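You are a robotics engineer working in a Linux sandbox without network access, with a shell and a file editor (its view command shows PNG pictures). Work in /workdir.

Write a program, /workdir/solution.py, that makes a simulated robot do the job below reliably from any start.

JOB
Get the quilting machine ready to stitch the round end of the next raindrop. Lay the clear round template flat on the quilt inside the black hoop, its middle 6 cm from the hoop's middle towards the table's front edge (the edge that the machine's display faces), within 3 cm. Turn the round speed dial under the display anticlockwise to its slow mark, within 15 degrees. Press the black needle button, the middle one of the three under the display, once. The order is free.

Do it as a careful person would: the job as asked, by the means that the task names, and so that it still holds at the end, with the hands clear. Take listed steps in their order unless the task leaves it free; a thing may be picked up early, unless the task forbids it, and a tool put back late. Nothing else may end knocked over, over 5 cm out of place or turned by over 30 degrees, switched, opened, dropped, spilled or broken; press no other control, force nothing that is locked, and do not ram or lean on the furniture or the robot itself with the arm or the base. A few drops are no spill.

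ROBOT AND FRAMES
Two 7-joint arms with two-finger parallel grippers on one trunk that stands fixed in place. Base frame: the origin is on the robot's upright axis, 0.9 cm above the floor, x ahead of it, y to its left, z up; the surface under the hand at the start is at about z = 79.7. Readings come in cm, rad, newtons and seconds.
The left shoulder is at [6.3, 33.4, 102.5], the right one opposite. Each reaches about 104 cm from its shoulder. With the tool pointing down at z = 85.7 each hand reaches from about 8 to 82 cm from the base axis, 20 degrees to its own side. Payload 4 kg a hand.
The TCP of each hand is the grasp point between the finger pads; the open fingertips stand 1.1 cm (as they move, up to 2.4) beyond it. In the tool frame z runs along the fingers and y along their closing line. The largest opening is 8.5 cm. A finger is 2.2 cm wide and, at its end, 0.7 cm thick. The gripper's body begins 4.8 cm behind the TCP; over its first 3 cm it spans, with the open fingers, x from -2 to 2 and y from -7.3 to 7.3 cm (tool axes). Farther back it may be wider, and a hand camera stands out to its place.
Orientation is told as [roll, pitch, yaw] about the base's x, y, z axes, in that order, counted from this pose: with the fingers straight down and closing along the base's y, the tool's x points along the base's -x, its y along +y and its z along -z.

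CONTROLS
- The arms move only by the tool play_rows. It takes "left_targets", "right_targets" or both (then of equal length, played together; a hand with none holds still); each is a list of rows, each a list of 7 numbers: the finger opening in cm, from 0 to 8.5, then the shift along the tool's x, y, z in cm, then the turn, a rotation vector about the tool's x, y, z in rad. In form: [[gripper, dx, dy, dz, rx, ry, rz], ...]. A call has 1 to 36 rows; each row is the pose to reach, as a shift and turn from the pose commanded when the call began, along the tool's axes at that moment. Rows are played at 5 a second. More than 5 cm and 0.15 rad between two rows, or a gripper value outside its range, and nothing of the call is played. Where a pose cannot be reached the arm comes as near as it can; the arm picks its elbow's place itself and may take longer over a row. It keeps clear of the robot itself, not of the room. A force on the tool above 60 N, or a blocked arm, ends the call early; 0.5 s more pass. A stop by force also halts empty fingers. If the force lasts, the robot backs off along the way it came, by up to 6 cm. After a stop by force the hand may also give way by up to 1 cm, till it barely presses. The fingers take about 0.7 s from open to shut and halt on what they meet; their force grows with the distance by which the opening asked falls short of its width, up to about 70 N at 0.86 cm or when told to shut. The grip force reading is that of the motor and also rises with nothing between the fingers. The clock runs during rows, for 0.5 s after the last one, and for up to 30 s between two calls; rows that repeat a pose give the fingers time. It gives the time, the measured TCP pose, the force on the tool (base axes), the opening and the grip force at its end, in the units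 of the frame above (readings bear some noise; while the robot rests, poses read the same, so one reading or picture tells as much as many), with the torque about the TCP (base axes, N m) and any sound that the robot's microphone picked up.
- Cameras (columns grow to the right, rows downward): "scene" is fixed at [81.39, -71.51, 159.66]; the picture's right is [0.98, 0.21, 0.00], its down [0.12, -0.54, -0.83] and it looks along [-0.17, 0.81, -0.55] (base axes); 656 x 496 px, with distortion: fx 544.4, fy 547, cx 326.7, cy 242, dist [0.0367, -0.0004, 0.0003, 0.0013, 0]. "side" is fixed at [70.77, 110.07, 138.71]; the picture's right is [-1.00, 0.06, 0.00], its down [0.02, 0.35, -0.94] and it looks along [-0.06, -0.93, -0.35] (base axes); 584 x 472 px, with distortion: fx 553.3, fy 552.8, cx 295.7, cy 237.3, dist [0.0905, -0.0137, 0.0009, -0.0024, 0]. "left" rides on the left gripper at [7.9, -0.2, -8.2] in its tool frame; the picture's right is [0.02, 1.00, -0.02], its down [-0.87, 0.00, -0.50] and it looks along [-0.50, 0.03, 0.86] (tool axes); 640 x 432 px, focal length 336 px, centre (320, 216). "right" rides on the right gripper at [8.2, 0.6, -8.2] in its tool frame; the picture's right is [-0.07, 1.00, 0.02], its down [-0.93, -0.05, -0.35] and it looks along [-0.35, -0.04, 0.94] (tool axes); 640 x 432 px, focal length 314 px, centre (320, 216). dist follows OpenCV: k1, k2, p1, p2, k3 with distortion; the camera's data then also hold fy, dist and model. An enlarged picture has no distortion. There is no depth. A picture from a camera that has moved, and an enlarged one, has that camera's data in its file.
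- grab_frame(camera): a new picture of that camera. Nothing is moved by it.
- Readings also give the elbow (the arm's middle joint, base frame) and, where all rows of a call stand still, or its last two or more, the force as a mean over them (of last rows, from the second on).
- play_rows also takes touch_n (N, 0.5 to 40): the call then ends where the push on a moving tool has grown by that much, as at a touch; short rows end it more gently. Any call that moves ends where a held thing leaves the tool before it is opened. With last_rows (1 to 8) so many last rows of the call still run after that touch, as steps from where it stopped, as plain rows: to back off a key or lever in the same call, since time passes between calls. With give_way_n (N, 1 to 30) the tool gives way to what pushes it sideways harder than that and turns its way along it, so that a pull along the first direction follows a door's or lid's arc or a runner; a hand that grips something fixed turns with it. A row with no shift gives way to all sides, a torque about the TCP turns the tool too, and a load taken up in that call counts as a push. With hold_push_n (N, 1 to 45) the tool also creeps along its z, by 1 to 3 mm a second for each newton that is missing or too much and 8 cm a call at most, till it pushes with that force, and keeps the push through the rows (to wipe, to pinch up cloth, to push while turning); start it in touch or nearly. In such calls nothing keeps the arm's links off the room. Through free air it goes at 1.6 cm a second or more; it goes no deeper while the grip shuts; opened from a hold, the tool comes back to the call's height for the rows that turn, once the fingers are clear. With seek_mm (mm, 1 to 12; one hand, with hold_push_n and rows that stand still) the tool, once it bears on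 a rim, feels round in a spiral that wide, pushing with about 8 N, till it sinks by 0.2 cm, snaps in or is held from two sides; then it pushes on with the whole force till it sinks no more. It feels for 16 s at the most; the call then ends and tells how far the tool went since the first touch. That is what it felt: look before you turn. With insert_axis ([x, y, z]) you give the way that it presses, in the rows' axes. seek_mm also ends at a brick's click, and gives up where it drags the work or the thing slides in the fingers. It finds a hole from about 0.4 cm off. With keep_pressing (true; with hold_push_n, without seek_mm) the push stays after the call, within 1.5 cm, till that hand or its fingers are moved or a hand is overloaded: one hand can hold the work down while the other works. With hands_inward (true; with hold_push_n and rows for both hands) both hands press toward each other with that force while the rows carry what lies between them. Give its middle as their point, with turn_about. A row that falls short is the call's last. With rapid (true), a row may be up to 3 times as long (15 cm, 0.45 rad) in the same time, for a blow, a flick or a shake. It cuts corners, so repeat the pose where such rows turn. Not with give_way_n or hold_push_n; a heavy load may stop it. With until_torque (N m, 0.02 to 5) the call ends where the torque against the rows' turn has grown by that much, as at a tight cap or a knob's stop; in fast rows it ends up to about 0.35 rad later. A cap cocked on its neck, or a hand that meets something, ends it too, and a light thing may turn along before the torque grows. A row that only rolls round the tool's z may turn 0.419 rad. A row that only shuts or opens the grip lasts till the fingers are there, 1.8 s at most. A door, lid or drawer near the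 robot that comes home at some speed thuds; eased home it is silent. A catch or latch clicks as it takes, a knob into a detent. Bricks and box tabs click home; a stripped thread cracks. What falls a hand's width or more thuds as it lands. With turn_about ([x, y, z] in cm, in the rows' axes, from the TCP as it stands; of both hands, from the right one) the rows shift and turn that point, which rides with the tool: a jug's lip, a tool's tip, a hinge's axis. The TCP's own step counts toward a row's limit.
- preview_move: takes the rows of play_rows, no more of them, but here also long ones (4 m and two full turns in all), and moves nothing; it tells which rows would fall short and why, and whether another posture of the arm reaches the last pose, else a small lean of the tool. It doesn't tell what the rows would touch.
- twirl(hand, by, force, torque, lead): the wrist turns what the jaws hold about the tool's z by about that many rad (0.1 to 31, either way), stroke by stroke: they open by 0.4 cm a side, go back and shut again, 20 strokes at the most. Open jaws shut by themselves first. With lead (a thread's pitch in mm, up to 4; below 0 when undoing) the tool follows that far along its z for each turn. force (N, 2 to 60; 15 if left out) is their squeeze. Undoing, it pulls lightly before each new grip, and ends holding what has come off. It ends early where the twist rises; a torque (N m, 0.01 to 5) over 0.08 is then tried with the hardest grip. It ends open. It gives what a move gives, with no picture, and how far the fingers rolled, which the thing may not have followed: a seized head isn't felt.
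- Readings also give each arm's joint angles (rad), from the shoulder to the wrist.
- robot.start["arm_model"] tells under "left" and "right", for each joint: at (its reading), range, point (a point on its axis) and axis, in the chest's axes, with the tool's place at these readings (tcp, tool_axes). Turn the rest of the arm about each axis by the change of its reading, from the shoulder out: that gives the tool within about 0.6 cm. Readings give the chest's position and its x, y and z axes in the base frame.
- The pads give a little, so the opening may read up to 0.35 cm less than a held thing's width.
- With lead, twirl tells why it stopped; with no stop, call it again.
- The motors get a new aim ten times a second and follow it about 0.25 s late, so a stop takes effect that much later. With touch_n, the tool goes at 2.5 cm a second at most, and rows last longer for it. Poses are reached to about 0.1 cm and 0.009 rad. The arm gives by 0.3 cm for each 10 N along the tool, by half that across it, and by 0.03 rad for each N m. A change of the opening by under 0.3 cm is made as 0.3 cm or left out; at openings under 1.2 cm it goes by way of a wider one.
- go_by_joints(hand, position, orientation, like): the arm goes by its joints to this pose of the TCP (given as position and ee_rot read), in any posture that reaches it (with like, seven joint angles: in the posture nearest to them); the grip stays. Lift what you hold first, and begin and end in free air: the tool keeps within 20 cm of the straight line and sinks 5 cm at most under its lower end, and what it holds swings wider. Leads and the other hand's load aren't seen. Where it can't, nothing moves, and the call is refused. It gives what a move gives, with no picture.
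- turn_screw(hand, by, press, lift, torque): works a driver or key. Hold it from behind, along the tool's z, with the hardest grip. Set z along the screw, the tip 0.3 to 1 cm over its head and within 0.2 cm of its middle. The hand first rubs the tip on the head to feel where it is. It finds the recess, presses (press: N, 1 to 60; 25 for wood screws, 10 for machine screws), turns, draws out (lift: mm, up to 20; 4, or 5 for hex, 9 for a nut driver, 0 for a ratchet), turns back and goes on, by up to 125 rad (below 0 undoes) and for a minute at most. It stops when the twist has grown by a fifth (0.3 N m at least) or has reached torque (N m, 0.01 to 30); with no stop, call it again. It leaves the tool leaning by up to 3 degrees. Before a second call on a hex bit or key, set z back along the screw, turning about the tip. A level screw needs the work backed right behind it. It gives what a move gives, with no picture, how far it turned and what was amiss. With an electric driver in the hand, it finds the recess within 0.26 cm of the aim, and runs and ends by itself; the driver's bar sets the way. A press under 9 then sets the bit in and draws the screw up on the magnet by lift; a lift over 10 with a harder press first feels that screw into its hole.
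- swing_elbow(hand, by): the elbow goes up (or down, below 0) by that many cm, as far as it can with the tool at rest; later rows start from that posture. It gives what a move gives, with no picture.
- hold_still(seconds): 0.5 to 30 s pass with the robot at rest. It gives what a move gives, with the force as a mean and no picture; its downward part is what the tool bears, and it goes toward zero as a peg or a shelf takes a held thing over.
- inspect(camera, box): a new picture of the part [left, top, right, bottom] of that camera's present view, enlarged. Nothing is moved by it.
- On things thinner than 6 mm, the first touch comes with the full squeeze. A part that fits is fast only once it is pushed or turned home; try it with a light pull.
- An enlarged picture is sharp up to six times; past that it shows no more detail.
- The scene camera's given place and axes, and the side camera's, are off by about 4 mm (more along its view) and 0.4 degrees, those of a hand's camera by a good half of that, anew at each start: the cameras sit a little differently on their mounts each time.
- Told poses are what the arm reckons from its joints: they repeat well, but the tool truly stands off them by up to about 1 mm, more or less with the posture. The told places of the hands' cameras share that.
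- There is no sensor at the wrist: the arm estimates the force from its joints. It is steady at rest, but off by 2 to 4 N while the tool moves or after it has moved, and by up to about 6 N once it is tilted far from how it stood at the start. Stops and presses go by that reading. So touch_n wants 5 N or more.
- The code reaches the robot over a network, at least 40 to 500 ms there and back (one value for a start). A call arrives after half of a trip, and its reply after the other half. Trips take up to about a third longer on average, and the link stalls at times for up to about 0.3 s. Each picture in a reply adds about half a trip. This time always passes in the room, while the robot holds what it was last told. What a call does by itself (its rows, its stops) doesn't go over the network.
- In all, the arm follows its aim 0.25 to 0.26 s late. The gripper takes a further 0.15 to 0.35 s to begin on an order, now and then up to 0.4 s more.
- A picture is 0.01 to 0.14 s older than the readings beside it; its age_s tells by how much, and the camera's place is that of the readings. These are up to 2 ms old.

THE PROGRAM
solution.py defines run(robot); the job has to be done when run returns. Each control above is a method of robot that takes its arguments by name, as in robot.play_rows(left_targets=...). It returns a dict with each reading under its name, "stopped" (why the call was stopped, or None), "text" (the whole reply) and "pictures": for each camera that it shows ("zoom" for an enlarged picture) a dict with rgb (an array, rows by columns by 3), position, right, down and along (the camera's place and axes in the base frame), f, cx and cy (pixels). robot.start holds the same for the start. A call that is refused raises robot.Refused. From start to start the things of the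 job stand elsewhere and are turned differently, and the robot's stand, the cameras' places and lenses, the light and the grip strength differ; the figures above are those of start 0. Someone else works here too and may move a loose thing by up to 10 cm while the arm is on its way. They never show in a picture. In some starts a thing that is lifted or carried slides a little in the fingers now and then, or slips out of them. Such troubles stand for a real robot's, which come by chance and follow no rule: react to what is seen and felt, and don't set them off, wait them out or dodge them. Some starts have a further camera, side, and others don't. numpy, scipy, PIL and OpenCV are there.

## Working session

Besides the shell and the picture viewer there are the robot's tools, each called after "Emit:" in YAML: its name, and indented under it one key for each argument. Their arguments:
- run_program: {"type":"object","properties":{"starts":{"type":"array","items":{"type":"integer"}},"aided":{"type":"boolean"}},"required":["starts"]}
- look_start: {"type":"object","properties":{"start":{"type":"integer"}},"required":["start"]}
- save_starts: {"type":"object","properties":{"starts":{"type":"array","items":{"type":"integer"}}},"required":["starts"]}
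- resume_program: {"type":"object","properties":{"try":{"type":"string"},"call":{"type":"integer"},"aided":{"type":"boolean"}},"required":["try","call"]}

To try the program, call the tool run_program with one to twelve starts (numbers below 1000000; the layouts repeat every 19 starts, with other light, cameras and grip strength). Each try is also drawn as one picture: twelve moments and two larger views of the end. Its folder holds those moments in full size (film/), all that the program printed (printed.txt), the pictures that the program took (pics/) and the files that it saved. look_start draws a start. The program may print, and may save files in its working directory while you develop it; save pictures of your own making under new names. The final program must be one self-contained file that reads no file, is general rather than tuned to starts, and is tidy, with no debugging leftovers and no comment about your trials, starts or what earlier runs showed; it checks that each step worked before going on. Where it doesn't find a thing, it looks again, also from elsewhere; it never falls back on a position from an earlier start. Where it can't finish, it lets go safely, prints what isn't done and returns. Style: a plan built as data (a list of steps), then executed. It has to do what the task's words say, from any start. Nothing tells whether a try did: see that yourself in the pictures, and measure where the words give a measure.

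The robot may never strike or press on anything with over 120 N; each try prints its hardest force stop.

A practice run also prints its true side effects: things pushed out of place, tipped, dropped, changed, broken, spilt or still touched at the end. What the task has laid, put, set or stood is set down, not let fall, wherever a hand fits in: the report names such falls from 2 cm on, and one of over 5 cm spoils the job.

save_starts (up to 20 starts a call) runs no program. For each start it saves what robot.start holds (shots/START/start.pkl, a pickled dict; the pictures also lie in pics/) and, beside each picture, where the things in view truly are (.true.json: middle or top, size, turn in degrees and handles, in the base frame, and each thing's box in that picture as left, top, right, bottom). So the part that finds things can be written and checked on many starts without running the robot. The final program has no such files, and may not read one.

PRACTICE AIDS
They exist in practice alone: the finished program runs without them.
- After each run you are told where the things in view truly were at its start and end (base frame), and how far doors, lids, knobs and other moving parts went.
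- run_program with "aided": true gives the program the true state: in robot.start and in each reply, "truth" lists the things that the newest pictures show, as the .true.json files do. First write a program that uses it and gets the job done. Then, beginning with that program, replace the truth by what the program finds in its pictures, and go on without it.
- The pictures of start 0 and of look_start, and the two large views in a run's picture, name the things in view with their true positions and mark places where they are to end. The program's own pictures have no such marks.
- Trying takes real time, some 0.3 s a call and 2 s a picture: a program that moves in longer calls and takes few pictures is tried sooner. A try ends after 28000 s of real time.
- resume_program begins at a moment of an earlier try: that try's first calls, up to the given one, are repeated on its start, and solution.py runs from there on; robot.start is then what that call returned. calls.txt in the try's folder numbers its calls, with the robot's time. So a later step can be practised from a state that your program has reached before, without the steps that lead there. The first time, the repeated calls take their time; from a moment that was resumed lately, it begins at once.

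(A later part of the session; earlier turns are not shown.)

Emit:
run_program:
  starts: [23]
  aided: true

```text
start 23: the program ran to its end; ended at 172 s after 81 calls; force stops 0; side effects: none; picture: runs/007_start23/film.png
truly, at the start (base frame, cm): round quilting template middle [33.6, 7.9, 79.7], turned 107.0 degrees; machine bed top [85.6, 17.3, 79.4], turned -86.0 degrees; speed dial middle [78.1, 16.8, 102.8], turned to 70.0 degrees (shut 0.0, open 140.0); needle up and down button middle [78.9, 16.8, 108.6], slid to -0.0 (shut 0.0, open 0.2)
truly, at the end (base frame, cm): round quilting template middle [79.0, 15.2, 80.1], turned 83.0 degrees; machine bed top [85.6, 17.3, 79.4], turned -86.0 degrees; speed dial middle [78.1, 16.8, 102.8], turned to 0.1 degrees (shut 0.0, open 140.0); needle up and down button middle [78.9, 16.8, 108.6], slid to -0.0 (shut 0.0, open 0.2); start and stop button middle [78.6, 20.3, 108.6], slid to -0.0 (shut 0.0, open 0.2); machine lamp button middle [79.2, 13.3, 108.6], slid to -0.0 (shut 0.0, open 0.2); thread tension dial middle [87.5, 13.4, 104.0], turned to 70.0 degrees (shut 0.0, open 140.0); needle bar middle [85.7, 17.4, 87.4], slid to 3.33 (shut 0.0, open 3.3); quilting foot middle [85.5, 18.5, 84.0], slid to -0.0 (shut 0.0, open 0.9); quilting hoop middle [83.7, 16.6, 81.7], turned -86.0 degrees; practice quilt square middle [73.0, -48.7, 79.7], its own corners [[59.9, -38.9, 79.7], [63.1, -61.6, 79.7], [85.9, -58.4, 79.8], [82.7, -35.7, 79.7]], 100% lying open
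truly, parts that move: speed dial turns from 0 (shut) to 140 (open) degrees: 70 at the start, 0.1 to 70 on the way, 0.1 at the end; needle up and down button slides from 0 (shut) to 2 (open) mm: -0 at the start, -0 to -0 on the way, -0 at the end; machine lamp button slides from 0 (shut) to 2 (open) mm: -0 at the start, -0 to -0 on the way, -0 at the end; start and stop button slides from 0 (shut) to 2 (open) mm: -0 at the start, -0 to -0 on the way, -0 at the end; thread tension dial turns from 0 (shut) to 140 (open) degrees: 70 at the start, 70 to 70 on the way, 70 at the end; needle bar slides from 0 (shut) to 33 (open) mm: -0 at the start, -0 to 33.3 on the way, 33.3 at the end; quilting foot slides from 0 (shut) to 9 (open) mm: -0 at the start, -0 to -0 on the way, -0 at the end; handwheel turns from 0 (shut) to 360 (open) degrees: 0 at the start, 0 to 179.2 on the way, 179.2 at the end
```

```bash
cd /workdir && ls && wc -l src/*.py && cat src/1_head.py src/2_vision.py
```

```text
base.py
devlog.py
ed.py
exp.py
kin.py
lib.py
mk.sh
mont.py
pics
runs
shots
solution.py
src
start0
summ.py
tv.py
  120 src/1_head.py
  270 src/2_vision.py
  117 src/3_hand.py
  311 src/4_job.py
   52 src/5_plan.py
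  870 total
"""Get the quilting machine ready: needle button, speed dial, round template.

The left hand works the panel. The template is wider than the jaws, so the
right hand slides it part way over the table's front edge and backs it there,
while the left hand tips it up, takes it by its faces and lays it in the hoop.

Lengths are in cm, angles in degrees, places in the robot's base frame.
"""
from collections import namedtuple

import cv2
import numpy as np
from scipy.ndimage import gaussian_filter1d
from scipy.optimize import least_squares
from scipy.spatial.transform import Rotation

AHEAD, LEFT, UP = np.eye(3)

TEMPLATE_RADII = np.arange(4.0, 5.8, 0.15)
TEMPLATE_THICKNESS = 0.6
HOOP_RADII = np.arange(10.5, 15.5, 0.25)
HOOP_MID_HEIGHT = 1.15
QUILT_THICKNESS = 0.4

# Proportions of the panel, in units of the span between its outer buttons.
USUAL_SPAN = 6.8
BUTTON_HEIGHT = 0.075
DIAL_BELOW_BUTTONS = 0.805
DIAL_HEIGHT = 0.28
DIAL_RADIUS = 0.23

FINGER_HALF_WIDTH = 1.1
WIDE_OPEN = 8.5
FINGERS_DOWN = np.diag([-1.0, 1.0, -1.0])

PUSH_OPENING = 5.0      # two spread fingers centre the template as they push it
PICK_SIDE = -19.0       # y at the table's edge where both arms have room
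PICK_SLANT = -45        # heading of the pinching hand, from square to the edge
LAY_SLANT = -60         # its heading in the hoop, which keeps it off the ring
PINCH_DIP = 38          # keeps its knuckles above the table and the ring
PINCH_DEPTH = 3.3

# Joint angles that tell go_by_joints which of the arm's postures is meant.
POSTURES = {
    "left ahead": [0.65, 0.4, 0.0, 2.3, -0.7, -1.1, 0.3],
    "left rest": [-0.5, 0.4, 0.0, 2.0, -1.2, 0.8, 0.4],
    "left pinch": [0.95, 1.05, -0.8, 2.25, -0.85, -1.35, -1.0],
    "right down": [0.2, 0.3, 0.0, 1.7, 0.0, 1.1, -0.2],
}

Pose = namedtuple("Pose", "position axes opening")
Table = namedtuple("Table", "edge inward")
Panel = namedtuple("Panel", "button inward span")
Circle = namedtuple("Circle", "middle radius")
Disc = namedtuple("Disc", "middle radius normal")
Dial = namedtuple("Dial", "pivot pointer slow")


class Trouble(Exception):
    """A step did not work out."""


# ---------------------------------------------------------------- geometry

def unit(vector):
    return np.asarray(vector, float) / np.linalg.norm(vector)


def length(vector):
    return float(np.linalg.norm(vector))


def level(vector):
    return np.asarray(vector, float) * [1, 1, 0]


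def at_height(point, z):
    return level(point) + UP * z


def axes(z, x):
    """Axes (as columns) with the given z, and x as near as can be to the given x."""
    z = unit(z)
    x = unit(x - z * (x @ z))
    return np.column_stack([x, np.cross(z, x), z])


def turn(axis, degrees):
    return Rotation.from_rotvec(unit(axis) * np.radians(degrees)).as_matrix()


def angle_between(a, b):
    return float(np.degrees(np.arccos(np.clip(unit(a) @ unit(b), -1, 1))))


def dipped(heading, degrees):
    """A level direction, lowered by that angle."""
    return heading * np.cos(np.radians(degrees)) - UP * np.sin(np.radians(degrees))


def spokes(u, v, count):
    angles = np.arange(count) * 2 * np.pi / count
    return np.outer(np.cos(angles), u) + np.outer(np.sin(angles), v)


def plane_axes(normal):
    return axes(normal, AHEAD).T[:2]


def fit_circle(points, middle, radius, u, v, slack):
    """Robust circle through points of the plane u, v, and the share that lies on it."""
    def misses(x):
        return np.linalg.norm(points - middle - x[0] * u - x[1] * v, axis=1) - x[2]

    x = np.array([0, 0, radius])
    for scale in (3 * slack, slack / 2):
        x = least_squares(misses, x, loss="cauchy", f_scale=scale).x
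    return Circle(middle + x[0] * u + x[1] * v, x[2]), np.mean(np.abs(misses(x)) < slack)


# ------------------------------------------------------------------ vision

def sample(picture, points):
    """The picture's colours at a grid of places, and which of them are in view."""
    rays = points - picture["position"]
    depth = np.maximum(rays @ picture["along"], 0.01)
    x, y = rays @ picture["right"] / depth, rays @ picture["down"] / depth
    if picture.get("dist") is not None:
        k1, k2, p1, p2, k3 = picture["dist"]
        r2 = x * x + y * y
        gain = 1 + r2 * (k1 + r2 * (k2 + r2 * k3))
        x, y = (x * gain + 2 * p1 * x * y + p2 * (r2 + 2 * x * x),
                y * gain + 2 * p2 * x * y + p1 * (r2 + 2 * y * y))
    height, width = picture["rgb"].shape[:2]
    cols = np.clip(picture["cx"] + picture["f"] * x, -1, width).astype(np.float32)
    rows = np.clip(picture["cy"] + picture.get("fy", picture["f"]) * y, -1, height).astype(np.float32)
    colours = cv2.remap(np.asarray(picture["rgb"], np.float32), cols, rows,
                        cv2.INTER_LINEAR, borderMode=cv2.BORDER_REPLICATE)
    return colours, (cols > 1) & (cols < width - 2) & (rows > 1) & (rows < height - 2)


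def grid(middle, u, v, half_u, half_v, cell):
    """Places on a plane; columns run along u and rows along v."""
    a, b = (np.arange(-round(half / cell), round(half / cell) + 1) * cell for half in (half_u, half_v))
    return middle + a[None, :, None] * u + b[:, None, None] * v


def fan(middle, directions, radii):
    """Places on spokes; a row for each direction, a column for each radius."""
    return middle + directions[:, None, :] * radii[None, :, None]


def blur(image, sigma):
    return cv2.GaussianBlur(np.asarray(image, np.float32), (0, 0), sigma)


def log_colour(colours):
    return np.log(colours + 8)


def tint(colours):
    """Green over red: the template's acrylic raises it on any ground."""
    return log_colour(colours[..., 1]) - log_colour(colours[..., 0])


def ring_kernel(radius):
    """Weights on a ring of that many cells, and the outward direction at each cell."""
    y, x = np.indices((2 * int(radius) + 5,) * 2) - (int(radius) + 2)
    distance = np.maximum(np.hypot(x, y), 1)
    weights = np.maximum(0, 1 - np.abs(distance - radius))
    return weights / weights.sum(), x / distance, y / distance


def peak(scores):
    return np.unravel_index(np.argmax(scores), np.shape(scores))


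def see_table_height(pictures, spot):
    """The height at which the wood grain of two pictures coincides."""
    heights = np.arange(55, 100, 0.2)
    likeness = []
    for z in heights:
        points = grid(at_height(spot, z), AHEAD, LEFT, 7, 14, 0.25)
        grains = []
        for picture in pictures:
            colours, seen = sample(picture, points)
            grey = log_colour(colours.mean(2))
            grain = blur(grey, 1) - blur(grey, 5)
            grains.append(seen * grain / np.sqrt(blur(grain ** 2, 5) + 1e-5))
        likeness.append(np.mean(grains[0] * grains[1]))
    return heights[np.argmax(likeness)] if max(likeness) > 0.35 else None


def see_table(pictures, spot):
    """The front edge: the straight border at which two pictures of the top stop agreeing."""
    z = see_table_height(pictures, spot)
    if z is None:
        return None
    middle, cell, half = np.array([36, spot[1], z]), 0.2, 20
    yaws = np.arange(-16, 16.1, 0.4)
    scores = []
    for yaw in yaws:
        inward = turn(UP, yaw) @ AHEAD
        points = grid(middle, inward, 3 * np.cross(UP, inward), half, 7, cell)
        (first, seen_first), (second, seen_second) = (sample(picture, points) for picture in pictures)
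        first, second = log_colour(first), log_colour(second)
        change = blur(first - second, 2)
        change = np.linalg.norm(change - np.median(change[:, -60:], (0, 1)), axis=2)
        unlike = np.where(seen_first & seen_second, np.minimum(change / 0.15, 1), 1).mean(0)
        split = np.convolve(np.pad(unlike, 20, "edge"), np.sign(np.arange(-20, 21)) / 20, "valid")
        step = np.median(gaussian_filter1d(second, 1, axis=1, order=1), 0)
        scores.append(np.linalg.norm(step, axis=1) * np.maximum(split, 0) ** 2)
    row, col = peak(scores)
    if scores[row][col] < 0.001:
        return None
    inward = turn(UP, yaws[row]) @ AHEAD
    return Table(middle + inward * (col * cell - half), inward)


def rim_points(picture, disc, width):
    """Where the tint falls most steeply on spokes across the disc's rim."""
    directions = spokes(*plane_axes(disc.normal), 120)
    radii = disc.radius + np.arange(-width, width, 0.04)
    colours, seen = sample(picture, fan(disc.middle, directions, radii))
    along_rim = gaussian_filter1d(tint(colours), 0.8, axis=0, mode="wrap")
    fall = -gaussian_filter1d(along_rim, 3, axis=1, order=1, mode="nearest") / 0.04
    usable = seen.all(1) & (fall.max(1) > 0.08)
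    sight = disc.middle - picture["position"]
    side_wall = TEMPLATE_THICKNESS / 2 * np.abs(directions @ sight / (disc.normal @ sight))
    return (disc.middle + directions * (radii[fall.argmax(1)] - side_wall)[:, None])[usable]


def ring_scores(picture, points, cell, radii):
    """For each radius and place, how evenly the tint falls outward on a ring round it."""
    colours, seen = sample(picture, points)
    dv, du = np.gradient(blur(tint(colours), 1.3), cell)
    weight = seen / (np.hypot(du, dv) + 0.08)
    scores = []
    for radius in radii:
        ring, out_u, out_v = ring_kernel(radius / cell)
        scores.append(-sum(cv2.filter2D(slope * weight, -1, ring * out, borderType=cv2.BORDER_CONSTANT)
                           for slope, out in ((du, out_u), (dv, out_v))))
    return np.array(scores)


def see_disc(picture, near, reach, radius=None, normal=UP, share=0.6):
    """The round template within reach of a place on a known plane, or None."""
    u, v = plane_axes(normal)
    radii = TEMPLATE_RADII if radius is None else [radius, radius + 0.15]
    points = grid(near, u, v, reach + 6, reach + 6, 0.16)
    scores = ring_scores(picture, points, 0.16, radii)
    size, row, col = peak(scores * (np.linalg.norm(points - near, axis=2) < reach))
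    if scores[size, row, col] < 0.45 * share:
        return None
    disc = Disc(points[row, col], radii[size], normal)
    rim = rim_points(picture, disc, 0.8)
    if len(rim) < 120 * share:
        return None
    circle, fitting = fit_circle(rim, disc.middle, disc.radius, u, v, 0.14)
    if fitting * len(rim) < 120 * share or abs(circle.radius - (radius or disc.radius)) > 0.3:
        return None
    return Disc(circle.middle, circle.radius, normal)


def see_rim_towards(picture, disc, direction):
    """Whether the template's rim shows where it should, on that side of the disc."""
    directions = np.array([turn(UP, angle) @ direction for angle in range(-14, 15)])
    inside, outside = (np.median(tint(sample(picture, fan(disc.middle, directions, disc.radius + band))[0]))
                       for band in (np.linspace(-1.2, -0.5, 15), np.linspace(0.7, 1.4, 15)))
    return inside - outside > 0.05


def round_blobs(mask, points, cell):
    """Middle and diameter of each round, filled patch of a mask."""
    mask = cv2.morphologyEx(mask.astype(np.uint8), cv2.MORPH_CLOSE, np.ones((5, 5), np.uint8))
    blobs = []
    for outline in cv2.findContours(mask, cv2.RETR_LIST, cv2.CHAIN_APPROX_NONE)[0]:
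        hull = cv2.convexHull(outline)
        moments = cv2.moments(hull)
        radius = cv2.minEnclosingCircle(hull)[1]
        is_hole = cv2.contourArea(outline, oriented=True) > 0
        if not is_hole and 0.45 < radius * cell < 2 and moments["m00"] > 0.65 * np.pi * radius ** 2:
            col, row = moments["m10"] / moments["m00"], moments["m01"] / moments["m00"]
            corner = points[0, 0]
            blobs.append((corner + col * (points[0, 1] - corner) + row * (points[1, 0] - corner),
                          2 * radius * cell))
    return blobs


def see_buttons(picture, near, inward, reach):
    """The green and the amber button, as they appear on an upright plane through near."""
    cell = max(0.05, reach / 300)
    points = grid(near, np.cross(inward, UP), -UP, reach, reach, cell)
    colours, seen = sample(picture, points)
    red, green, blue = np.moveaxis(log_colour(blur(colours, 1)), 2, 0)
    greenness = seen * np.minimum(green - red, 2.5 * (green - blue))
    amberness = seen * np.minimum(red - blue, 2 * (green - blue)) / 1.6
    for limit in (0.35, 0.5, 0.22):
        pairs = []
        for a, size_a in round_blobs(greenness > limit, points, cell):
            for b, size_b in round_blobs(amberness > limit, points, cell):
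                span = max(length(a - b), cell)
                misfit = (abs(np.log(size_a / size_b)) + abs(np.log(1.75 * (size_a + size_b) / span))
                          + 3 * abs(a[2] - b[2]) / span)
                if misfit < 0.6:
                    pairs.append((misfit, np.array([a, b])))
        if pairs:
            return min(pairs, key=lambda pair: pair[0])[1]
    return None


def triangulate(sightings):
    """Places seen from several (eye, tool axes, points), and the camera's offset on the tool."""
    count = len(sightings[0][2])
    rows, sides = [0.15 * np.eye(3, 3 * count + 3)], [np.zeros(3)]
    for eye, tool, points in sightings:
        for index, point in enumerate(points):
            across = np.eye(3) - np.outer(unit(point - eye), unit(point - eye))
            row = np.zeros((3, 3 * count + 3))
            row[:, :3], row[:, 3 * index + 3:3 * index + 6] = -across @ tool, across
            rows.append(row)
            sides.append(across @ eye)
    matrix, side = np.vstack(rows), np.concatenate(sides)
    solved = np.linalg.lstsq(matrix, side, rcond=None)[0]
    return solved[3:].reshape(-1, 3), solved[:3], np.abs(matrix @ solved - side).max()


def bright_spokes(picture, middle, panel, inner, outer):
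    """Brightness for each degree anticlockwise from the top, -180 to 179, over the usual."""
    directions = -spokes(UP, np.cross(UP, panel.inward), 360)
    colours = sample(picture, fan(middle, directions, np.linspace(inner, outer, 12) * panel.span))[0]
    profile = gaussian_filter1d(log_colour(colours[..., 0]).mean(1), 2, mode="wrap")
    return profile - np.median(profile)


def see_dial(picture, panel):
    """The dial's pivot, and the angles of its pointer and of the slow mark, or None."""
    side = np.cross(UP, panel.inward)
    face = panel.button - panel.span * (UP * DIAL_BELOW_BUTTONS + panel.inward * (DIAL_HEIGHT - BUTTON_HEIGHT))
    pivot = face + panel.inward * DIAL_HEIGHT * panel.span
    pointer = bright_spokes(picture, face, panel, 0.45 * DIAL_RADIUS, 0.85 * DIAL_RADIUS)
    marks = bright_spokes(picture, pivot, panel, 1.12 * DIAL_RADIUS, 1.3 * DIAL_RADIUS)
    angles = np.arange(-180, 180)
    marks[(angles < 25) | (angles > 120)] = 0
    if pointer.max() < 0.25 or marks.max() < 0.12:
        return None
    return Dial(pivot, float(angles[pointer.argmax()]), float(angles[marks.argmax()]))


def see_counter(picture, panel):
    """How dark each spot of the stitch counter is, against the display round it."""
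    right = np.cross(panel.inward, UP)
    middle = panel.button + panel.span * (0.27 * right + 0.46 * UP + BUTTON_HEIGHT * panel.inward)
    points = grid(middle, right * panel.span, -UP * panel.span, 0.25, 0.1, 0.005)
    grey = blur(log_colour(sample(picture, points)[0].mean(2)), 1.5)
    return cv2.morphologyEx(grey, cv2.MORPH_BLACKHAT, np.ones((21, 21), np.uint8))


def counter_change(before, after):
    """The largest change of a digit between two views of the counter, as a share of its ink."""
    core = before[6:-6, 6:-6]
    row, col = peak(cv2.matchTemplate(after, core, cv2.TM_CCOEFF_NORMED))
    later = after[row:row + core.shape[0], col:col + core.shape[1]]
    return blur(np.abs(later - core), 4).max() / max(blur(core, 4).max(), 0.01)


def see_hoop(picture, near):
    """The hoop's middle and inner radius, on the level plane through near, or None."""
    points = grid(near, AHEAD, LEFT, 26, 26, 0.25)
    colours, seen = sample(picture, points)
    if not seen.any():
        return None
    limit = 0.42 * np.percentile(colours.max(2)[seen], 70)
    dark = blur(seen & (colours.max(2) < limit), 3)
    scores = np.array([cv2.filter2D(dark, -1, ring_kernel(radius / 0.25)[0], borderType=cv2.BORDER_CONSTANT)
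                       for radius in HOOP_RADII])
    size, row, col = peak(scores)
    middle, radius = points[row, col], HOOP_RADII[size]
    directions, radii = spokes(AHEAD, LEFT, 180), radius + np.arange(-3.2, 3.2, 0.05)
    colours, seen = sample(picture, fan(middle, directions, radii))
    band = colours.max(2) < limit
    clean = seen.all(1) & ~band[:, 0] & ~band[:, -1] & (band.sum(1) > 20)
    if clean.sum() < 70:
        return None
    mid_band = (radii[band.argmax(1)] + radii[::-1][band[:, ::-1].argmax(1)]) / 2
    circle, fitting = fit_circle((middle + directions * mid_band[:, None])[clean],
                                 middle, radius, AHEAD, LEFT, 0.25)
    return Circle(circle.middle, 0.925 * circle.radius) if fitting > 0.5 else None
```

```bash
cd /workdir && cat src/3_hand.py src/5_plan.py devlog.py mk.sh ed.py
```

```text
# ------------------------------------------------------------------- hands

def fingertip_reach(opening):
    """How far the fingertips stand beyond the TCP."""
    return float(np.interp(opening, [0, 3, 4.5, 6, 7.5, 8.5], [2.38, 2.33, 2.16, 1.88, 1.45, 1.07]))


def tips_at(point, tool, opening):
    """The pose that has the middle between the fingertips at a point."""
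    return Pose(point - tool[:, 2] * fingertip_reach(opening), tool, opening)


def pinch_pose(lower_tip, heading, dip, opening):
    """Jaws one above the other, with the end of the lower pad at a point."""
    tool = axes(dipped(heading, dip), np.cross(UP, heading))
    return tips_at(lower_tip + tool[:, 1] * opening / 2, tool, opening)


def shifted(pose, shift):
    return pose._replace(position=pose.position + shift)


class Hand:
    """One arm with its gripper and camera, driven by poses in the base frame."""

    def __init__(self, robot, name):
        self.robot, self.name = robot, name
        self.asked_opening = WIDE_OPEN
        self.note(robot.start)
        picture = robot.start["pictures"].get(name) or robot.grab_frame(camera=name)["pictures"][name]
        self.camera_place = self.axes.T @ (picture["position"] - self.position)
        self.camera_axes = self.axes.T @ axes(picture["along"], -np.asarray(picture["down"]))
        self.camera_offset = np.zeros(3)

    def note(self, reply):
        self.position = np.array(reply[self.name + "_position"], float)
        self.axes = Rotation.from_euler("xyz", reply[self.name + "_ee_rot"]).as_matrix() @ FINGERS_DOWN
        self.opening = reply[self.name + "_grip_width"]
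        return reply

    @property
    def pose(self):
        return Pose(self.position, self.axes, self.asked_opening)

    @property
    def tips(self):
        return self.position + self.axes[:, 2] * fingertip_reach(self.opening)

    @property
    def holds_something(self):
        return self.asked_opening == 0 and self.opening > 0.2

    def is_at(self, pose):
        turned = Rotation.from_matrix(self.axes.T @ pose.axes).magnitude()
        return length(self.position - pose.position) < 1 and turned < 0.06

    def play(self, poses, pace=3.5, spin=0.14, **options):
        """Go through the poses, by at most pace cm and spin rad a row; gives the reply."""
        steps, last = [], self.pose
        for pose in poses:
            shift = pose.position - last.position
            twist = Rotation.from_matrix(last.axes.T @ pose.axes).as_rotvec()
            count = max(1, int(np.ceil(max(length(shift) / pace, length(twist) / spin))))
            steps += [Pose(last.position + shift * share,
                           last.axes @ Rotation.from_rotvec(twist * share).as_matrix(), pose.opening)
                      for share in np.arange(1, count + 1) / count]
            last = pose
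        for first in range(0, len(steps), 36):
            part = steps[first:first + 36]
            rows = [[float(step.opening), *(self.axes.T @ (step.position - self.position)).tolist(),
                     *Rotation.from_matrix(self.axes.T @ step.axes).as_rotvec().tolist()] for step in part]
            reply = self.note(self.robot.play_rows(**{self.name + "_targets": rows}, **options))
            self.asked_opening = part[-1].opening
            if reply["stopped"] or not self.is_at(part[-1]):
                break
        return reply

    def move(self, *poses, **options):
        """Go through the poses and come to rest at the last one."""
        reply = self.play([*poses, poses[-1]], **options)
        if reply["stopped"] or not self.is_at(poses[-1]):
            raise Trouble(f"the {self.name} hand did not arrive: {reply['stopped'] or 'out of reach'}")

    def touch(self, shift, force=6, pace=0.3):
        """Creep on by at most that shift; tells whether something was met."""
        return bool(self.play([shifted(self.pose, shift)], pace, touch_n=force)["stopped"])

    def grip(self, opening, **options):
        self.play([self.pose._replace(opening=opening)] * 3, **options)

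    def swing(self, pose, posture):
        """Go to a pose in free air in the named posture, or else the straight way."""
        try:
            self.note(self.robot.go_by_joints(
                hand=self.name, position=pose.position.tolist(), like=POSTURES[posture],
                orientation=Rotation.from_matrix(pose.axes @ FINGERS_DOWN).as_euler("xyz").tolist()))
        except self.robot.Refused:
            self.move(pose)
        if not self.is_at(pose) or self.asked_opening != pose.opening:
            self.move(pose)

    def viewpoint(self, eye, target, top=UP):
        """The pose in which the hand's camera looks from eye at target."""
        tool = axes(target - eye, top) @ self.camera_axes.T
        return Pose(eye - tool @ self.camera_place, tool, WIDE_OPEN)

    def picture(self):
        picture = dict(self.robot.grab_frame(camera=self.name)["pictures"][self.name])
        picture["position"] = picture["position"] + self.axes @ self.camera_offset
        return picture

    def look(self, pose):
        if not self.is_at(pose) or self.asked_opening != pose.opening:
            self.move(pose, pose)
        return self.picture()


# -------------------------------------------------------------------- plan

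Step = namedtuple("Step", "name needs actions check attempts")

PLAN = [
    Step("find the table's front edge", None,
         [Job.find_table, Job.feel_edge], Job.table_is_known, 3),
    Step("find the machine's panel", "find the table's front edge",
         [Job.find_panel], Job.panel_is_known, 3),
    Step("press the needle button once", "find the machine's panel",
         [Job.press_button], Job.button_was_pressed, 3),
    Step("turn the speed dial to slow", "find the machine's panel",
         [Job.turn_dial], Job.dial_is_at_slow, 4),
    Step("find the hoop", "find the machine's panel",
         [Job.find_hoop], Job.hoop_is_known, 3),
    Step("lay the template in the hoop", "find the hoop",
         [Job.find_template, Job.slide_over_edge, Job.take_template, Job.lay_template],
         Job.template_is_in_hoop, 3),
]


def carry_out(step, job, mishaps):
    """Repeat a step's actions until its check holds or its attempts are used up."""
    for job.attempt in range(step.attempts + 1):
        try:
            if step.check(job):
                return True
            if job.attempt < step.attempts:
                for action in step.actions:
                    action(job)
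        except mishaps as mishap:
            print(f"While trying to {step.name}: {mishap}")
            withdraw(job, mishaps)
    return False


def withdraw(job, mishaps):
    try:
        if job.table:
            job.clear_hands()
    except mishaps as mishap:
        print(f"While taking the hands away: {mishap}")


def run(robot):
    job, mishaps, done = Job(robot), (Trouble, robot.Refused), [None]
    for step in PLAN:
        if step.needs in done and carry_out(step, job, mishaps):
            done.append(step.name)
        else:
            print(f"Not done: {step.name}")
    withdraw(job, mishaps)


# ---- development wrapper ----
import json as _json, types as _types
_f=open('log.txt','w',buffering=1)
def _say(*a): print(*a,file=_f)
def _fmt(v):
    if isinstance(v,tuple): return '('+' '.join(_fmt(x) for x in v)+')'
    if isinstance(v,np.ndarray): return str(v.round(2).tolist()) if v.size<10 else 'arr'
    return '%.2f'%v if isinstance(v,(float,np.floating)) else str(v)
def _wrap(n,fn):
    def g(*a,**k):
        r=fn(*a,**k);_say('    >',n,_fmt(r));return r
    return g
for _n in [n for n in list(globals()) if n.startswith('see_') and n not in('see_table_height','see_counter','see_buttons') or n in('triangulate','counter_change')]:
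    globals()[_n]=_wrap(_n,globals()[_n])
class _Log:
    def __init__(s,r): s._r=r;s.start=r.start;s.Refused=r.Refused;s.k=0;s.pics=[]
    def __getattr__(s,name):
        def call(**kw):
            s.k+=1
            try: o=getattr(s._r,name)(**kw)
            except s.Refused as e:
                _say('#%d'%s.k,name,'REFUSED',e);print('#%d'%s.k,name,'REFUSED',e);raise
            if o['pictures']:
                T={t['name']:t for t in o.get('truth',[])};t=T.get('round quilting template')
                _say('#%d'%s.k,'pic',kw['camera'],*((t['centre'],t['tilt']) if t else ()))
                if T: s.pics.append({'call':s.k,'truth':T});_json.dump(s.pics,open('truths.json','w'))
            elif 't' in o:
                for h in ('left','right'):
                    if h+'_targets' in kw or kw.get('hand')==h:
                        ex=[l for l in o['text'].split('\n') if not l.startswith(('left_','right_','t:','chest')) and 'joints allow' not in l]
                        r=lambda v,n:' '.join('%.*f'%(n,x) for x in v)
                        _say('#%d'%s.k,name[:2],h[0],o['t'],'p',r(o[h+'_position'],1),'f',r(o[h+'_ft_force'],0),'w',o[h+'_grip_width'],'q',r(o[h+'_joint angles'],1),' | '.join(ex).replace('the commanded pose now lies on the row\'s line, as far along as the tool got','').replace('the force on the tool changed by as much as was asked','touch'))
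            o.pop('truth',None)
            return o
        return call
_run=run
def run(robot): _run(_Log(robot))
#!/bin/bash
cd /workdir; cat src/*.py "$@" > solution.py; python3 -c "import runpy;runpy.run_path('solution.py')"; rm -f log.txt; date
def between(f,a,b,new):
    s=open(f).read();i=s.index(a);j=s.index(b,i+1) if b else len(s);open(f,'w').write(s[:i]+new+s[j:])
def rep(f,a,b):
    s=open(f).read();assert s.count(a)==1,(s.count(a),a);open(f,'w').write(s.replace(a,b))
H,V,M,J,P='src/1_head.py','src/2_vision.py','src/3_hand.py','src/4_job.py','src/5_plan.py'
```

```bash
cd /workdir && cat src/4_job.py
```

```text
# --------------------------------------------------------------------- job

class Job:
    """What is known about the work, and the actions and checks that the plan is made of."""

    def __init__(self, robot):
        self.left, self.right = Hand(robot, "left"), Hand(robot, "right")
        self.attempt = 0
        self.table = self.panel = self.dial = self.hoop = self.disc = None
        self.counter = None
        self.clicked = False

    @property
    def inward(self):
        return self.table.inward

    @property
    def leftward(self):
        return np.cross(UP, self.inward)

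    @property
    def top(self):
        return self.table.edge[2]

    @property
    def elsewhere(self):
        """A sideways shift of the viewpoint that differs from attempt to attempt."""
        return LEFT * (0, -6, 5)[self.attempt % 3]

    def on_table(self, inside, y, height=0.0):
        """The place that lies so far inside the front edge, from the edge's point at that y."""
        along = (y - self.table.edge[1]) / self.leftward[1]
        return self.table.edge + self.leftward * along + self.inward * inside + UP * height

    def heading(self, slant):
        return turn(UP, slant) @ self.inward

    def rest_left(self):
        pose = pinch_pose(np.array([54, 32, self.top + 22]), self.heading(PICK_SLANT), PINCH_DIP, WIDE_OPEN)
        if not self.left.is_at(pose):
            self.left.swing(pose, "left rest")

    def rest_right(self):
        pose = Pose(np.array([42, -30, self.top + 25]), axes(-UP, self.inward), WIDE_OPEN)
        if not self.right.is_at(pose):
            self.right.swing(pose, "right down")

    def clear_hands(self):
        """Put down what is held, let go, and take both hands away from the work."""
        if self.left.holds_something and self.disc:
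            self.rest_right()
            heading, place = self.heading(PICK_SLANT), self.on_table(14, -10)
            self.left.move(shifted(self.held_pose(place, heading, PINCH_DEPTH, 0), UP * 5), pace=2.5)
            self.put_down(place, heading, PINCH_DEPTH, 0)
        for hand, rest in ((self.right, self.rest_right), (self.left, self.rest_left)):
            if hand.position[2] < self.top + 15 or hand.position[0] > 60:
                hand.grip(min(hand.opening + 1, WIDE_OPEN))
                hand.play([shifted(hand.pose, UP * 3 - hand.axes[:, 2] * 8)], pace=2)
            rest()

    # The table

    def find_table(self):
        spot = np.array([49.0, -12, 0]) + self.elsewhere
        pictures = [self.right.look(self.right.viewpoint(np.array([x, spot[1], z]),
                                                         np.array([ahead, spot[1], 75]), -AHEAD))
                    for x, z, ahead in ((26, 124, 37), (43, 120, 44))]
        self.table = see_table(pictures, spot)
        if self.table is None:
            raise Trouble("the table's front edge was not seen")

    def feel_edge(self):
        tool, outside = axes(-UP, self.inward), -2 - FINGER_HALF_WIDTH
        self.right.swing(tips_at(self.on_table(4, -9, 14), tool, WIDE_OPEN), "right down")
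        self.right.move(tips_at(self.on_table(outside, -9, 2), tool, 0))
        met_edge = not self.right.touch(-UP * 3.6, 8, 0.5) and self.right.touch(self.inward * 4)
        error = (self.right.tips - self.table.edge) @ self.inward + FINGER_HALF_WIDTH
        self.right.move(shifted(self.right.pose, -self.inward * 0.6),
                        shifted(self.right.pose, UP * 5 - self.inward * 0.6),
                        Pose(np.array([42, -30, self.top + 25]), tool, WIDE_OPEN))
        if not met_edge or abs(error) > 1.5:
            self.table = None
            raise Trouble("the table's edge was not felt where it was seen")
        self.table = self.table._replace(edge=self.table.edge + self.inward * error)

    def table_is_known(self):
        return self.table is not None

    # The panel

    def find_panel(self):
        """Sight the outer buttons from afar, then close up with the hand rolled each way."""
        region = self.on_table(50, 6, 24) + 2 * self.elsewhere
        self.left.swing(self.left.viewpoint(np.array([50.0, 9, 121]) + self.elsewhere, region), "left ahead")
        picture = self.left.picture()
        buttons = see_buttons(picture, region, self.inward, 32)
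        if buttons is None:
            raise Trouble("the panel's buttons were not seen")
        eye = picture["position"]
        rough = eye + (buttons.mean(0) - eye) * USUAL_SPAN / length(buttons[0] - buttons[1])
        sightings = []
        for roll, drop in ((55, 1), (-55, 1), (0, 0)):
            tool = turn(self.inward, roll) @ axes(self.inward, UP)
            pose = Pose(rough - self.inward * 12 - UP * drop, tool, WIDE_OPEN)
            picture = self.left.look(pose if roll else self.panel_view(rough))
            buttons = see_buttons(picture, rough, self.inward, 10)
            if buttons is None:
                raise Trouble("the panel's buttons were not seen close up")
            sightings.append((picture["position"], self.left.axes, buttons))
        buttons, offset, misfit = triangulate(sightings)
        span = length(buttons[0] - buttons[1])
        if misfit > 0.25 or abs(span / USUAL_SPAN - 1) > 0.2:
            raise Trouble("the views of the panel do not agree")
        self.left.camera_offset += offset
        self.panel = Panel(buttons.mean(0), self.inward, span)

    def panel_is_known(self):
        return self.panel is not None

    def panel_view(self, button):
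        return self.left.viewpoint(button - self.inward * 21 + UP * 3.5, button - UP * 3.5)

    def look_at_panel(self):
        """A picture of the panel, and the panel as it lies in that picture."""
        picture = self.left.look(self.panel_view(self.panel.button))
        buttons = see_buttons(picture, self.panel.button, self.inward, 8)
        return picture, self.panel if buttons is None else self.panel._replace(button=buttons.mean(0))

    def press_button(self):
        """One stroke in and, within the same call, out again."""
        ready = tips_at(self.panel.button - self.inward * 1.4, axes(self.inward, UP), 0)
        self.left.move(shifted(ready, -self.inward * 3))
        self.left.move(ready, pace=1)
        reply = self.left.play([shifted(ready, self.inward * 3), shifted(ready, self.inward * 1.45)],
                               pace=0.2, touch_n=12 * (1 + self.attempt), last_rows=8)
        self.clicked = "click" in reply["text"]
        self.left.move(shifted(ready, -self.inward * 3))

    def button_was_pressed(self):
        """Its click was heard, or the stitch counter has changed since the first look."""
        if self.clicked:
            return True
        counter = see_counter(*self.look_at_panel())
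        if self.counter is None:
            self.counter = counter
        return counter_change(self.counter, counter) > 0.35

    def turn_dial(self):
        width = 2 * DIAL_RADIUS * self.panel.span
        sweep = self.dial.slow - self.dial.pointer - 2
        tool = turn(self.inward, sweep / 2) @ axes(self.inward, UP)
        around = tips_at(self.dial.pivot - self.inward * 1.0, tool, width + 2.5)
        self.left.move(shifted(around, -self.inward * 2.5))
        if self.left.touch(around.position - self.left.position, 8, 0.5):
            raise Trouble("the fingers met something on their way round the dial")
        self.left.grip(width - 0.45 - 0.25 * self.attempt)
        self.left.play([self.left.pose._replace(axes=turn(self.inward, -sweep) @ self.left.axes)], spin=0.09)
        self.left.grip(width + 2.5)
        self.left.move(shifted(self.left.pose, -self.inward * 5), pace=2)

    def dial_is_at_slow(self):
        self.dial = see_dial(*self.look_at_panel())
        if self.dial is None:
            raise Trouble("the dial's pointer and marks were not seen")
        return abs(self.dial.slow - self.dial.pointer) < 8

    # The hoop

    def hoop_view(self):
        return self.left.viewpoint(self.panel.button - self.inward * 20 + UP * 2 + self.elsewhere,
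                                   at_height(self.panel.button, self.top))

    def find_hoop(self):
        near = at_height(self.panel.button + self.inward * 4, self.top + HOOP_MID_HEIGHT)
        self.hoop_picture = self.left.look(self.hoop_view())
        self.hoop = see_hoop(self.hoop_picture, near)

    def hoop_is_known(self):
        return self.hoop is not None

    def goal(self):
        """6 cm in front of the hoop's middle, or a little less where the ring is that near."""
        distance = np.clip(self.hoop.radius - self.disc.radius - 1.3, 4.5, 6)
        return at_height(self.hoop.middle - self.inward * distance, self.top + QUILT_THICKNESS)

    # The template

    def find_template(self):
        self.rest_left()
        for y in (-6, 12, -24):
            spot = self.on_table(8, y, TEMPLATE_THICKNESS / 2)
            view = self.right.viewpoint(self.on_table(20, min(y, 0), 40), spot, self.inward)
            self.disc = see_disc(self.right.look(view), spot + self.inward * 6, 30)
            if self.disc:
                return
        raise Trouble("the template was not seen")

    def pushing_pose(self, middle, way, gap, height):
        """Two upright fingers behind the template, that far from its rim and above the table."""
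        behind = np.sqrt(self.disc.radius ** 2 - PUSH_OPENING ** 2 / 4) + FINGER_HALF_WIDTH + gap
        return tips_at(at_height(middle - way * behind, self.top + height), axes(-UP, -way), PUSH_OPENING)

    def slide(self, place):
        """Push the template over the bare table to a place; the fingers stay behind it."""
        way = unit(level(place - self.disc.middle))
        picture = self.right.look(self.pushing_pose(self.disc.middle, way, -5, 13))
        disc = see_disc(picture, self.disc.middle, 12, self.disc.radius)
        if disc is None:
            raise Trouble("the template is no longer where it was seen")
        self.disc, way = disc, unit(level(place - disc.middle))
        self.right.move(self.pushing_pose(disc.middle, way, 1.3, 4), self.pushing_pose(disc.middle, way, 1.3, 1.6))
        if not self.right.touch(-UP * 3.5):
            raise Trouble("the table top was not felt")
        top = self.right.tips[2]
        self.table = self.table._replace(edge=at_height(self.table.edge, top))
        self.disc = see_disc(picture, at_height(disc.middle, top + TEMPLATE_THICKNESS / 2), 2) or disc
        start = self.disc.middle + way * min(0.7, length(level(place - disc.middle)))
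        self.right.move(shifted(self.right.pose, UP * 0.2), self.pushing_pose(start, way, 0, 0.18), pace=0.5)
        self.confirm_seated(start, way)
        stretches = int(length(level(place - start)) / 9) + 1
        for share in np.arange(1, stretches + 1) / stretches:
            self.right.move(self.pushing_pose(start + (place - start) * share, way, 0, 0.18),
                            pace=1 if stretches > 1 else 0.5)
        self.confirm_seated(place, way)

    def confirm_seated(self, middle, way):
        self.disc = self.disc._replace(middle=at_height(middle, self.top + TEMPLATE_THICKNESS / 2))
        if not see_rim_towards(self.right.picture(), self.disc, -way):
            raise Trouble("the template is not in front of the pushing fingers")

    def slide_over_edge(self):
        """Bring it to overhang the edge, with the right fingers opposite to the coming pinch."""
        overhanging = self.on_table(0.36 * self.disc.radius, PICK_SIDE)
        staging = overhanging + self.heading(PICK_SLANT) * 5
        if length(level(staging - self.disc.middle)) > 0.8:
            self.slide(staging)
            self.right.move(shifted(self.right.pose, UP * 3 + self.right.axes[:, 0]), pace=1.5)
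        self.slide(overhanging)

    def take_template(self):
        """Lift its overhanging rim on the lower pad till it lies along the jaws, and shut them."""
        heading, radius = self.heading(PICK_SLANT), self.disc.radius
        rim = at_height(self.disc.middle, self.top) - heading * radius - np.cross(UP, heading) * 0.4
        under = rim + dipped(heading, PINCH_DIP) * 1.3
        ready = pinch_pose(under - heading * 2.5, heading, PINCH_DIP, 3.6)
        self.left.swing(shifted(ready, UP * 11 + heading * 2), "left pinch")
        self.confirm_seated(self.disc.middle, -heading)
        self.left.move(shifted(ready, UP * 4), ready, pace=2)
        self.left.touch(ready.position + heading * 2.5 - self.left.position, 7, 0.5)
        raised = rim + heading * (2 * radius - 0.5) - dipped(heading, PINCH_DIP) * (2 * radius - PINCH_DEPTH)
        start, end = under + UP * 1.3, raised - ready.axes[:, 1] * 0.45
        self.left.move(*[pinch_pose(start + (end - start) * share, heading, PINCH_DIP, opening)
                         for share, opening in ((0, 3.6), (0.25, 3), (0.5, 2.4), (0.75, 1.9), (1, 1.5))],
                       pace=0.4, touch_n=15)
        self.left.grip(0)
        backing = self.right.pose
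        self.right.move(shifted(backing, heading * 1.5 + UP * 0.5), shifted(backing, heading * 9 + UP * 14))
        if not self.left.holds_something:
            raise Trouble("the jaws shut on nothing")

    def held_pose(self, place, heading, depth, aside, tilt=PINCH_DIP, dip=PINCH_DIP, opening=0.0):
        """The lower pad under the near rim of the template, tilted up from lying at a place."""
        far_rim = place + heading * (self.disc.radius - 0.3) - np.cross(UP, heading) * aside
        tip = far_rim - dipped(heading, tilt) * 2 * self.disc.radius + dipped(heading, dip) * depth
        return pinch_pose(tip, heading, dip, opening or TEMPLATE_THICKNESS)._replace(opening=opening)

    def put_down(self, place, heading, depth, aside):
        """Stand the far rim down, lower the near rim on the open jaw, and draw the finger out."""
        standing = self.held_pose(place, heading, depth, aside)
        self.left.move(shifted(standing, UP * 2.2), pace=1)
        self.left.touch(standing.position - self.left.position, 6, 0.4)
        self.left.grip(1.5)
        lowering = ((32, 42, 2.8, 2.4), (24, 47, 2.2, 3.2), (16, 52, 1.4, 4), (7, 52, 0.3, 4))
        self.left.play([self.held_pose(place, heading, min(depth, most), aside, tilt, dip, opening)
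                        for tilt, dip, most, opening in lowering], pace=0.35, touch_n=8)
        back = -self.left.axes[:, 2]
        self.left.move(*[shifted(self.left.pose, back * way) for way in (0.3, 0.6, 1, 1.5, 2.5, 10)], pace=2)

    def watching_view(self):
        return self.right.viewpoint(self.hoop.middle - self.inward * 22 - self.leftward * 27 + UP * 33,
                                    self.hoop.middle - self.inward * 10)

    def lay_template(self):
        self.hoop = see_hoop(self.hoop_picture, at_height(self.hoop.middle, self.top + HOOP_MID_HEIGHT)) or self.hoop
        heading, goal = self.heading(LAY_SLANT), self.goal()
        self.right.move(self.watching_view())
        above = shifted(self.held_pose(goal, heading, PINCH_DEPTH, 0.5), UP * 4 - self.inward * 1.5)
        held = self.left.pose
        self.left.move(shifted(held, UP + self.inward * 4), shifted(held, UP * 4.5 + self.inward * 14),
                       above, pace=2.5)
        if not self.left.holds_something:
            raise Trouble("the template slipped out of the jaws")
        depth, aside = PINCH_DEPTH, 0.5
        across, normal, along = self.left.axes.T
        seen = see_disc(self.right.picture(), self.left.tips + along * (self.disc.radius - 2), 5,
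                        self.disc.radius, normal, 0.45)
        if seen:
            offset = seen.middle - self.left.tips
            depth, aside = self.disc.radius - offset @ along, offset @ across
        self.put_down(goal, heading, depth, aside)
        self.laid = True

    def template_is_in_hoop(self):
        if not getattr(self, "laid", False):
            return False
        disc = see_disc(self.right.picture(), self.goal() + UP * 0.3, 10, self.disc.radius, share=0.5)
        self.rest_right()
        see_disc(self.left.look(self.hoop_view()), self.goal() + UP * 0.3, 10, self.disc.radius, share=0.5)
        return True
```

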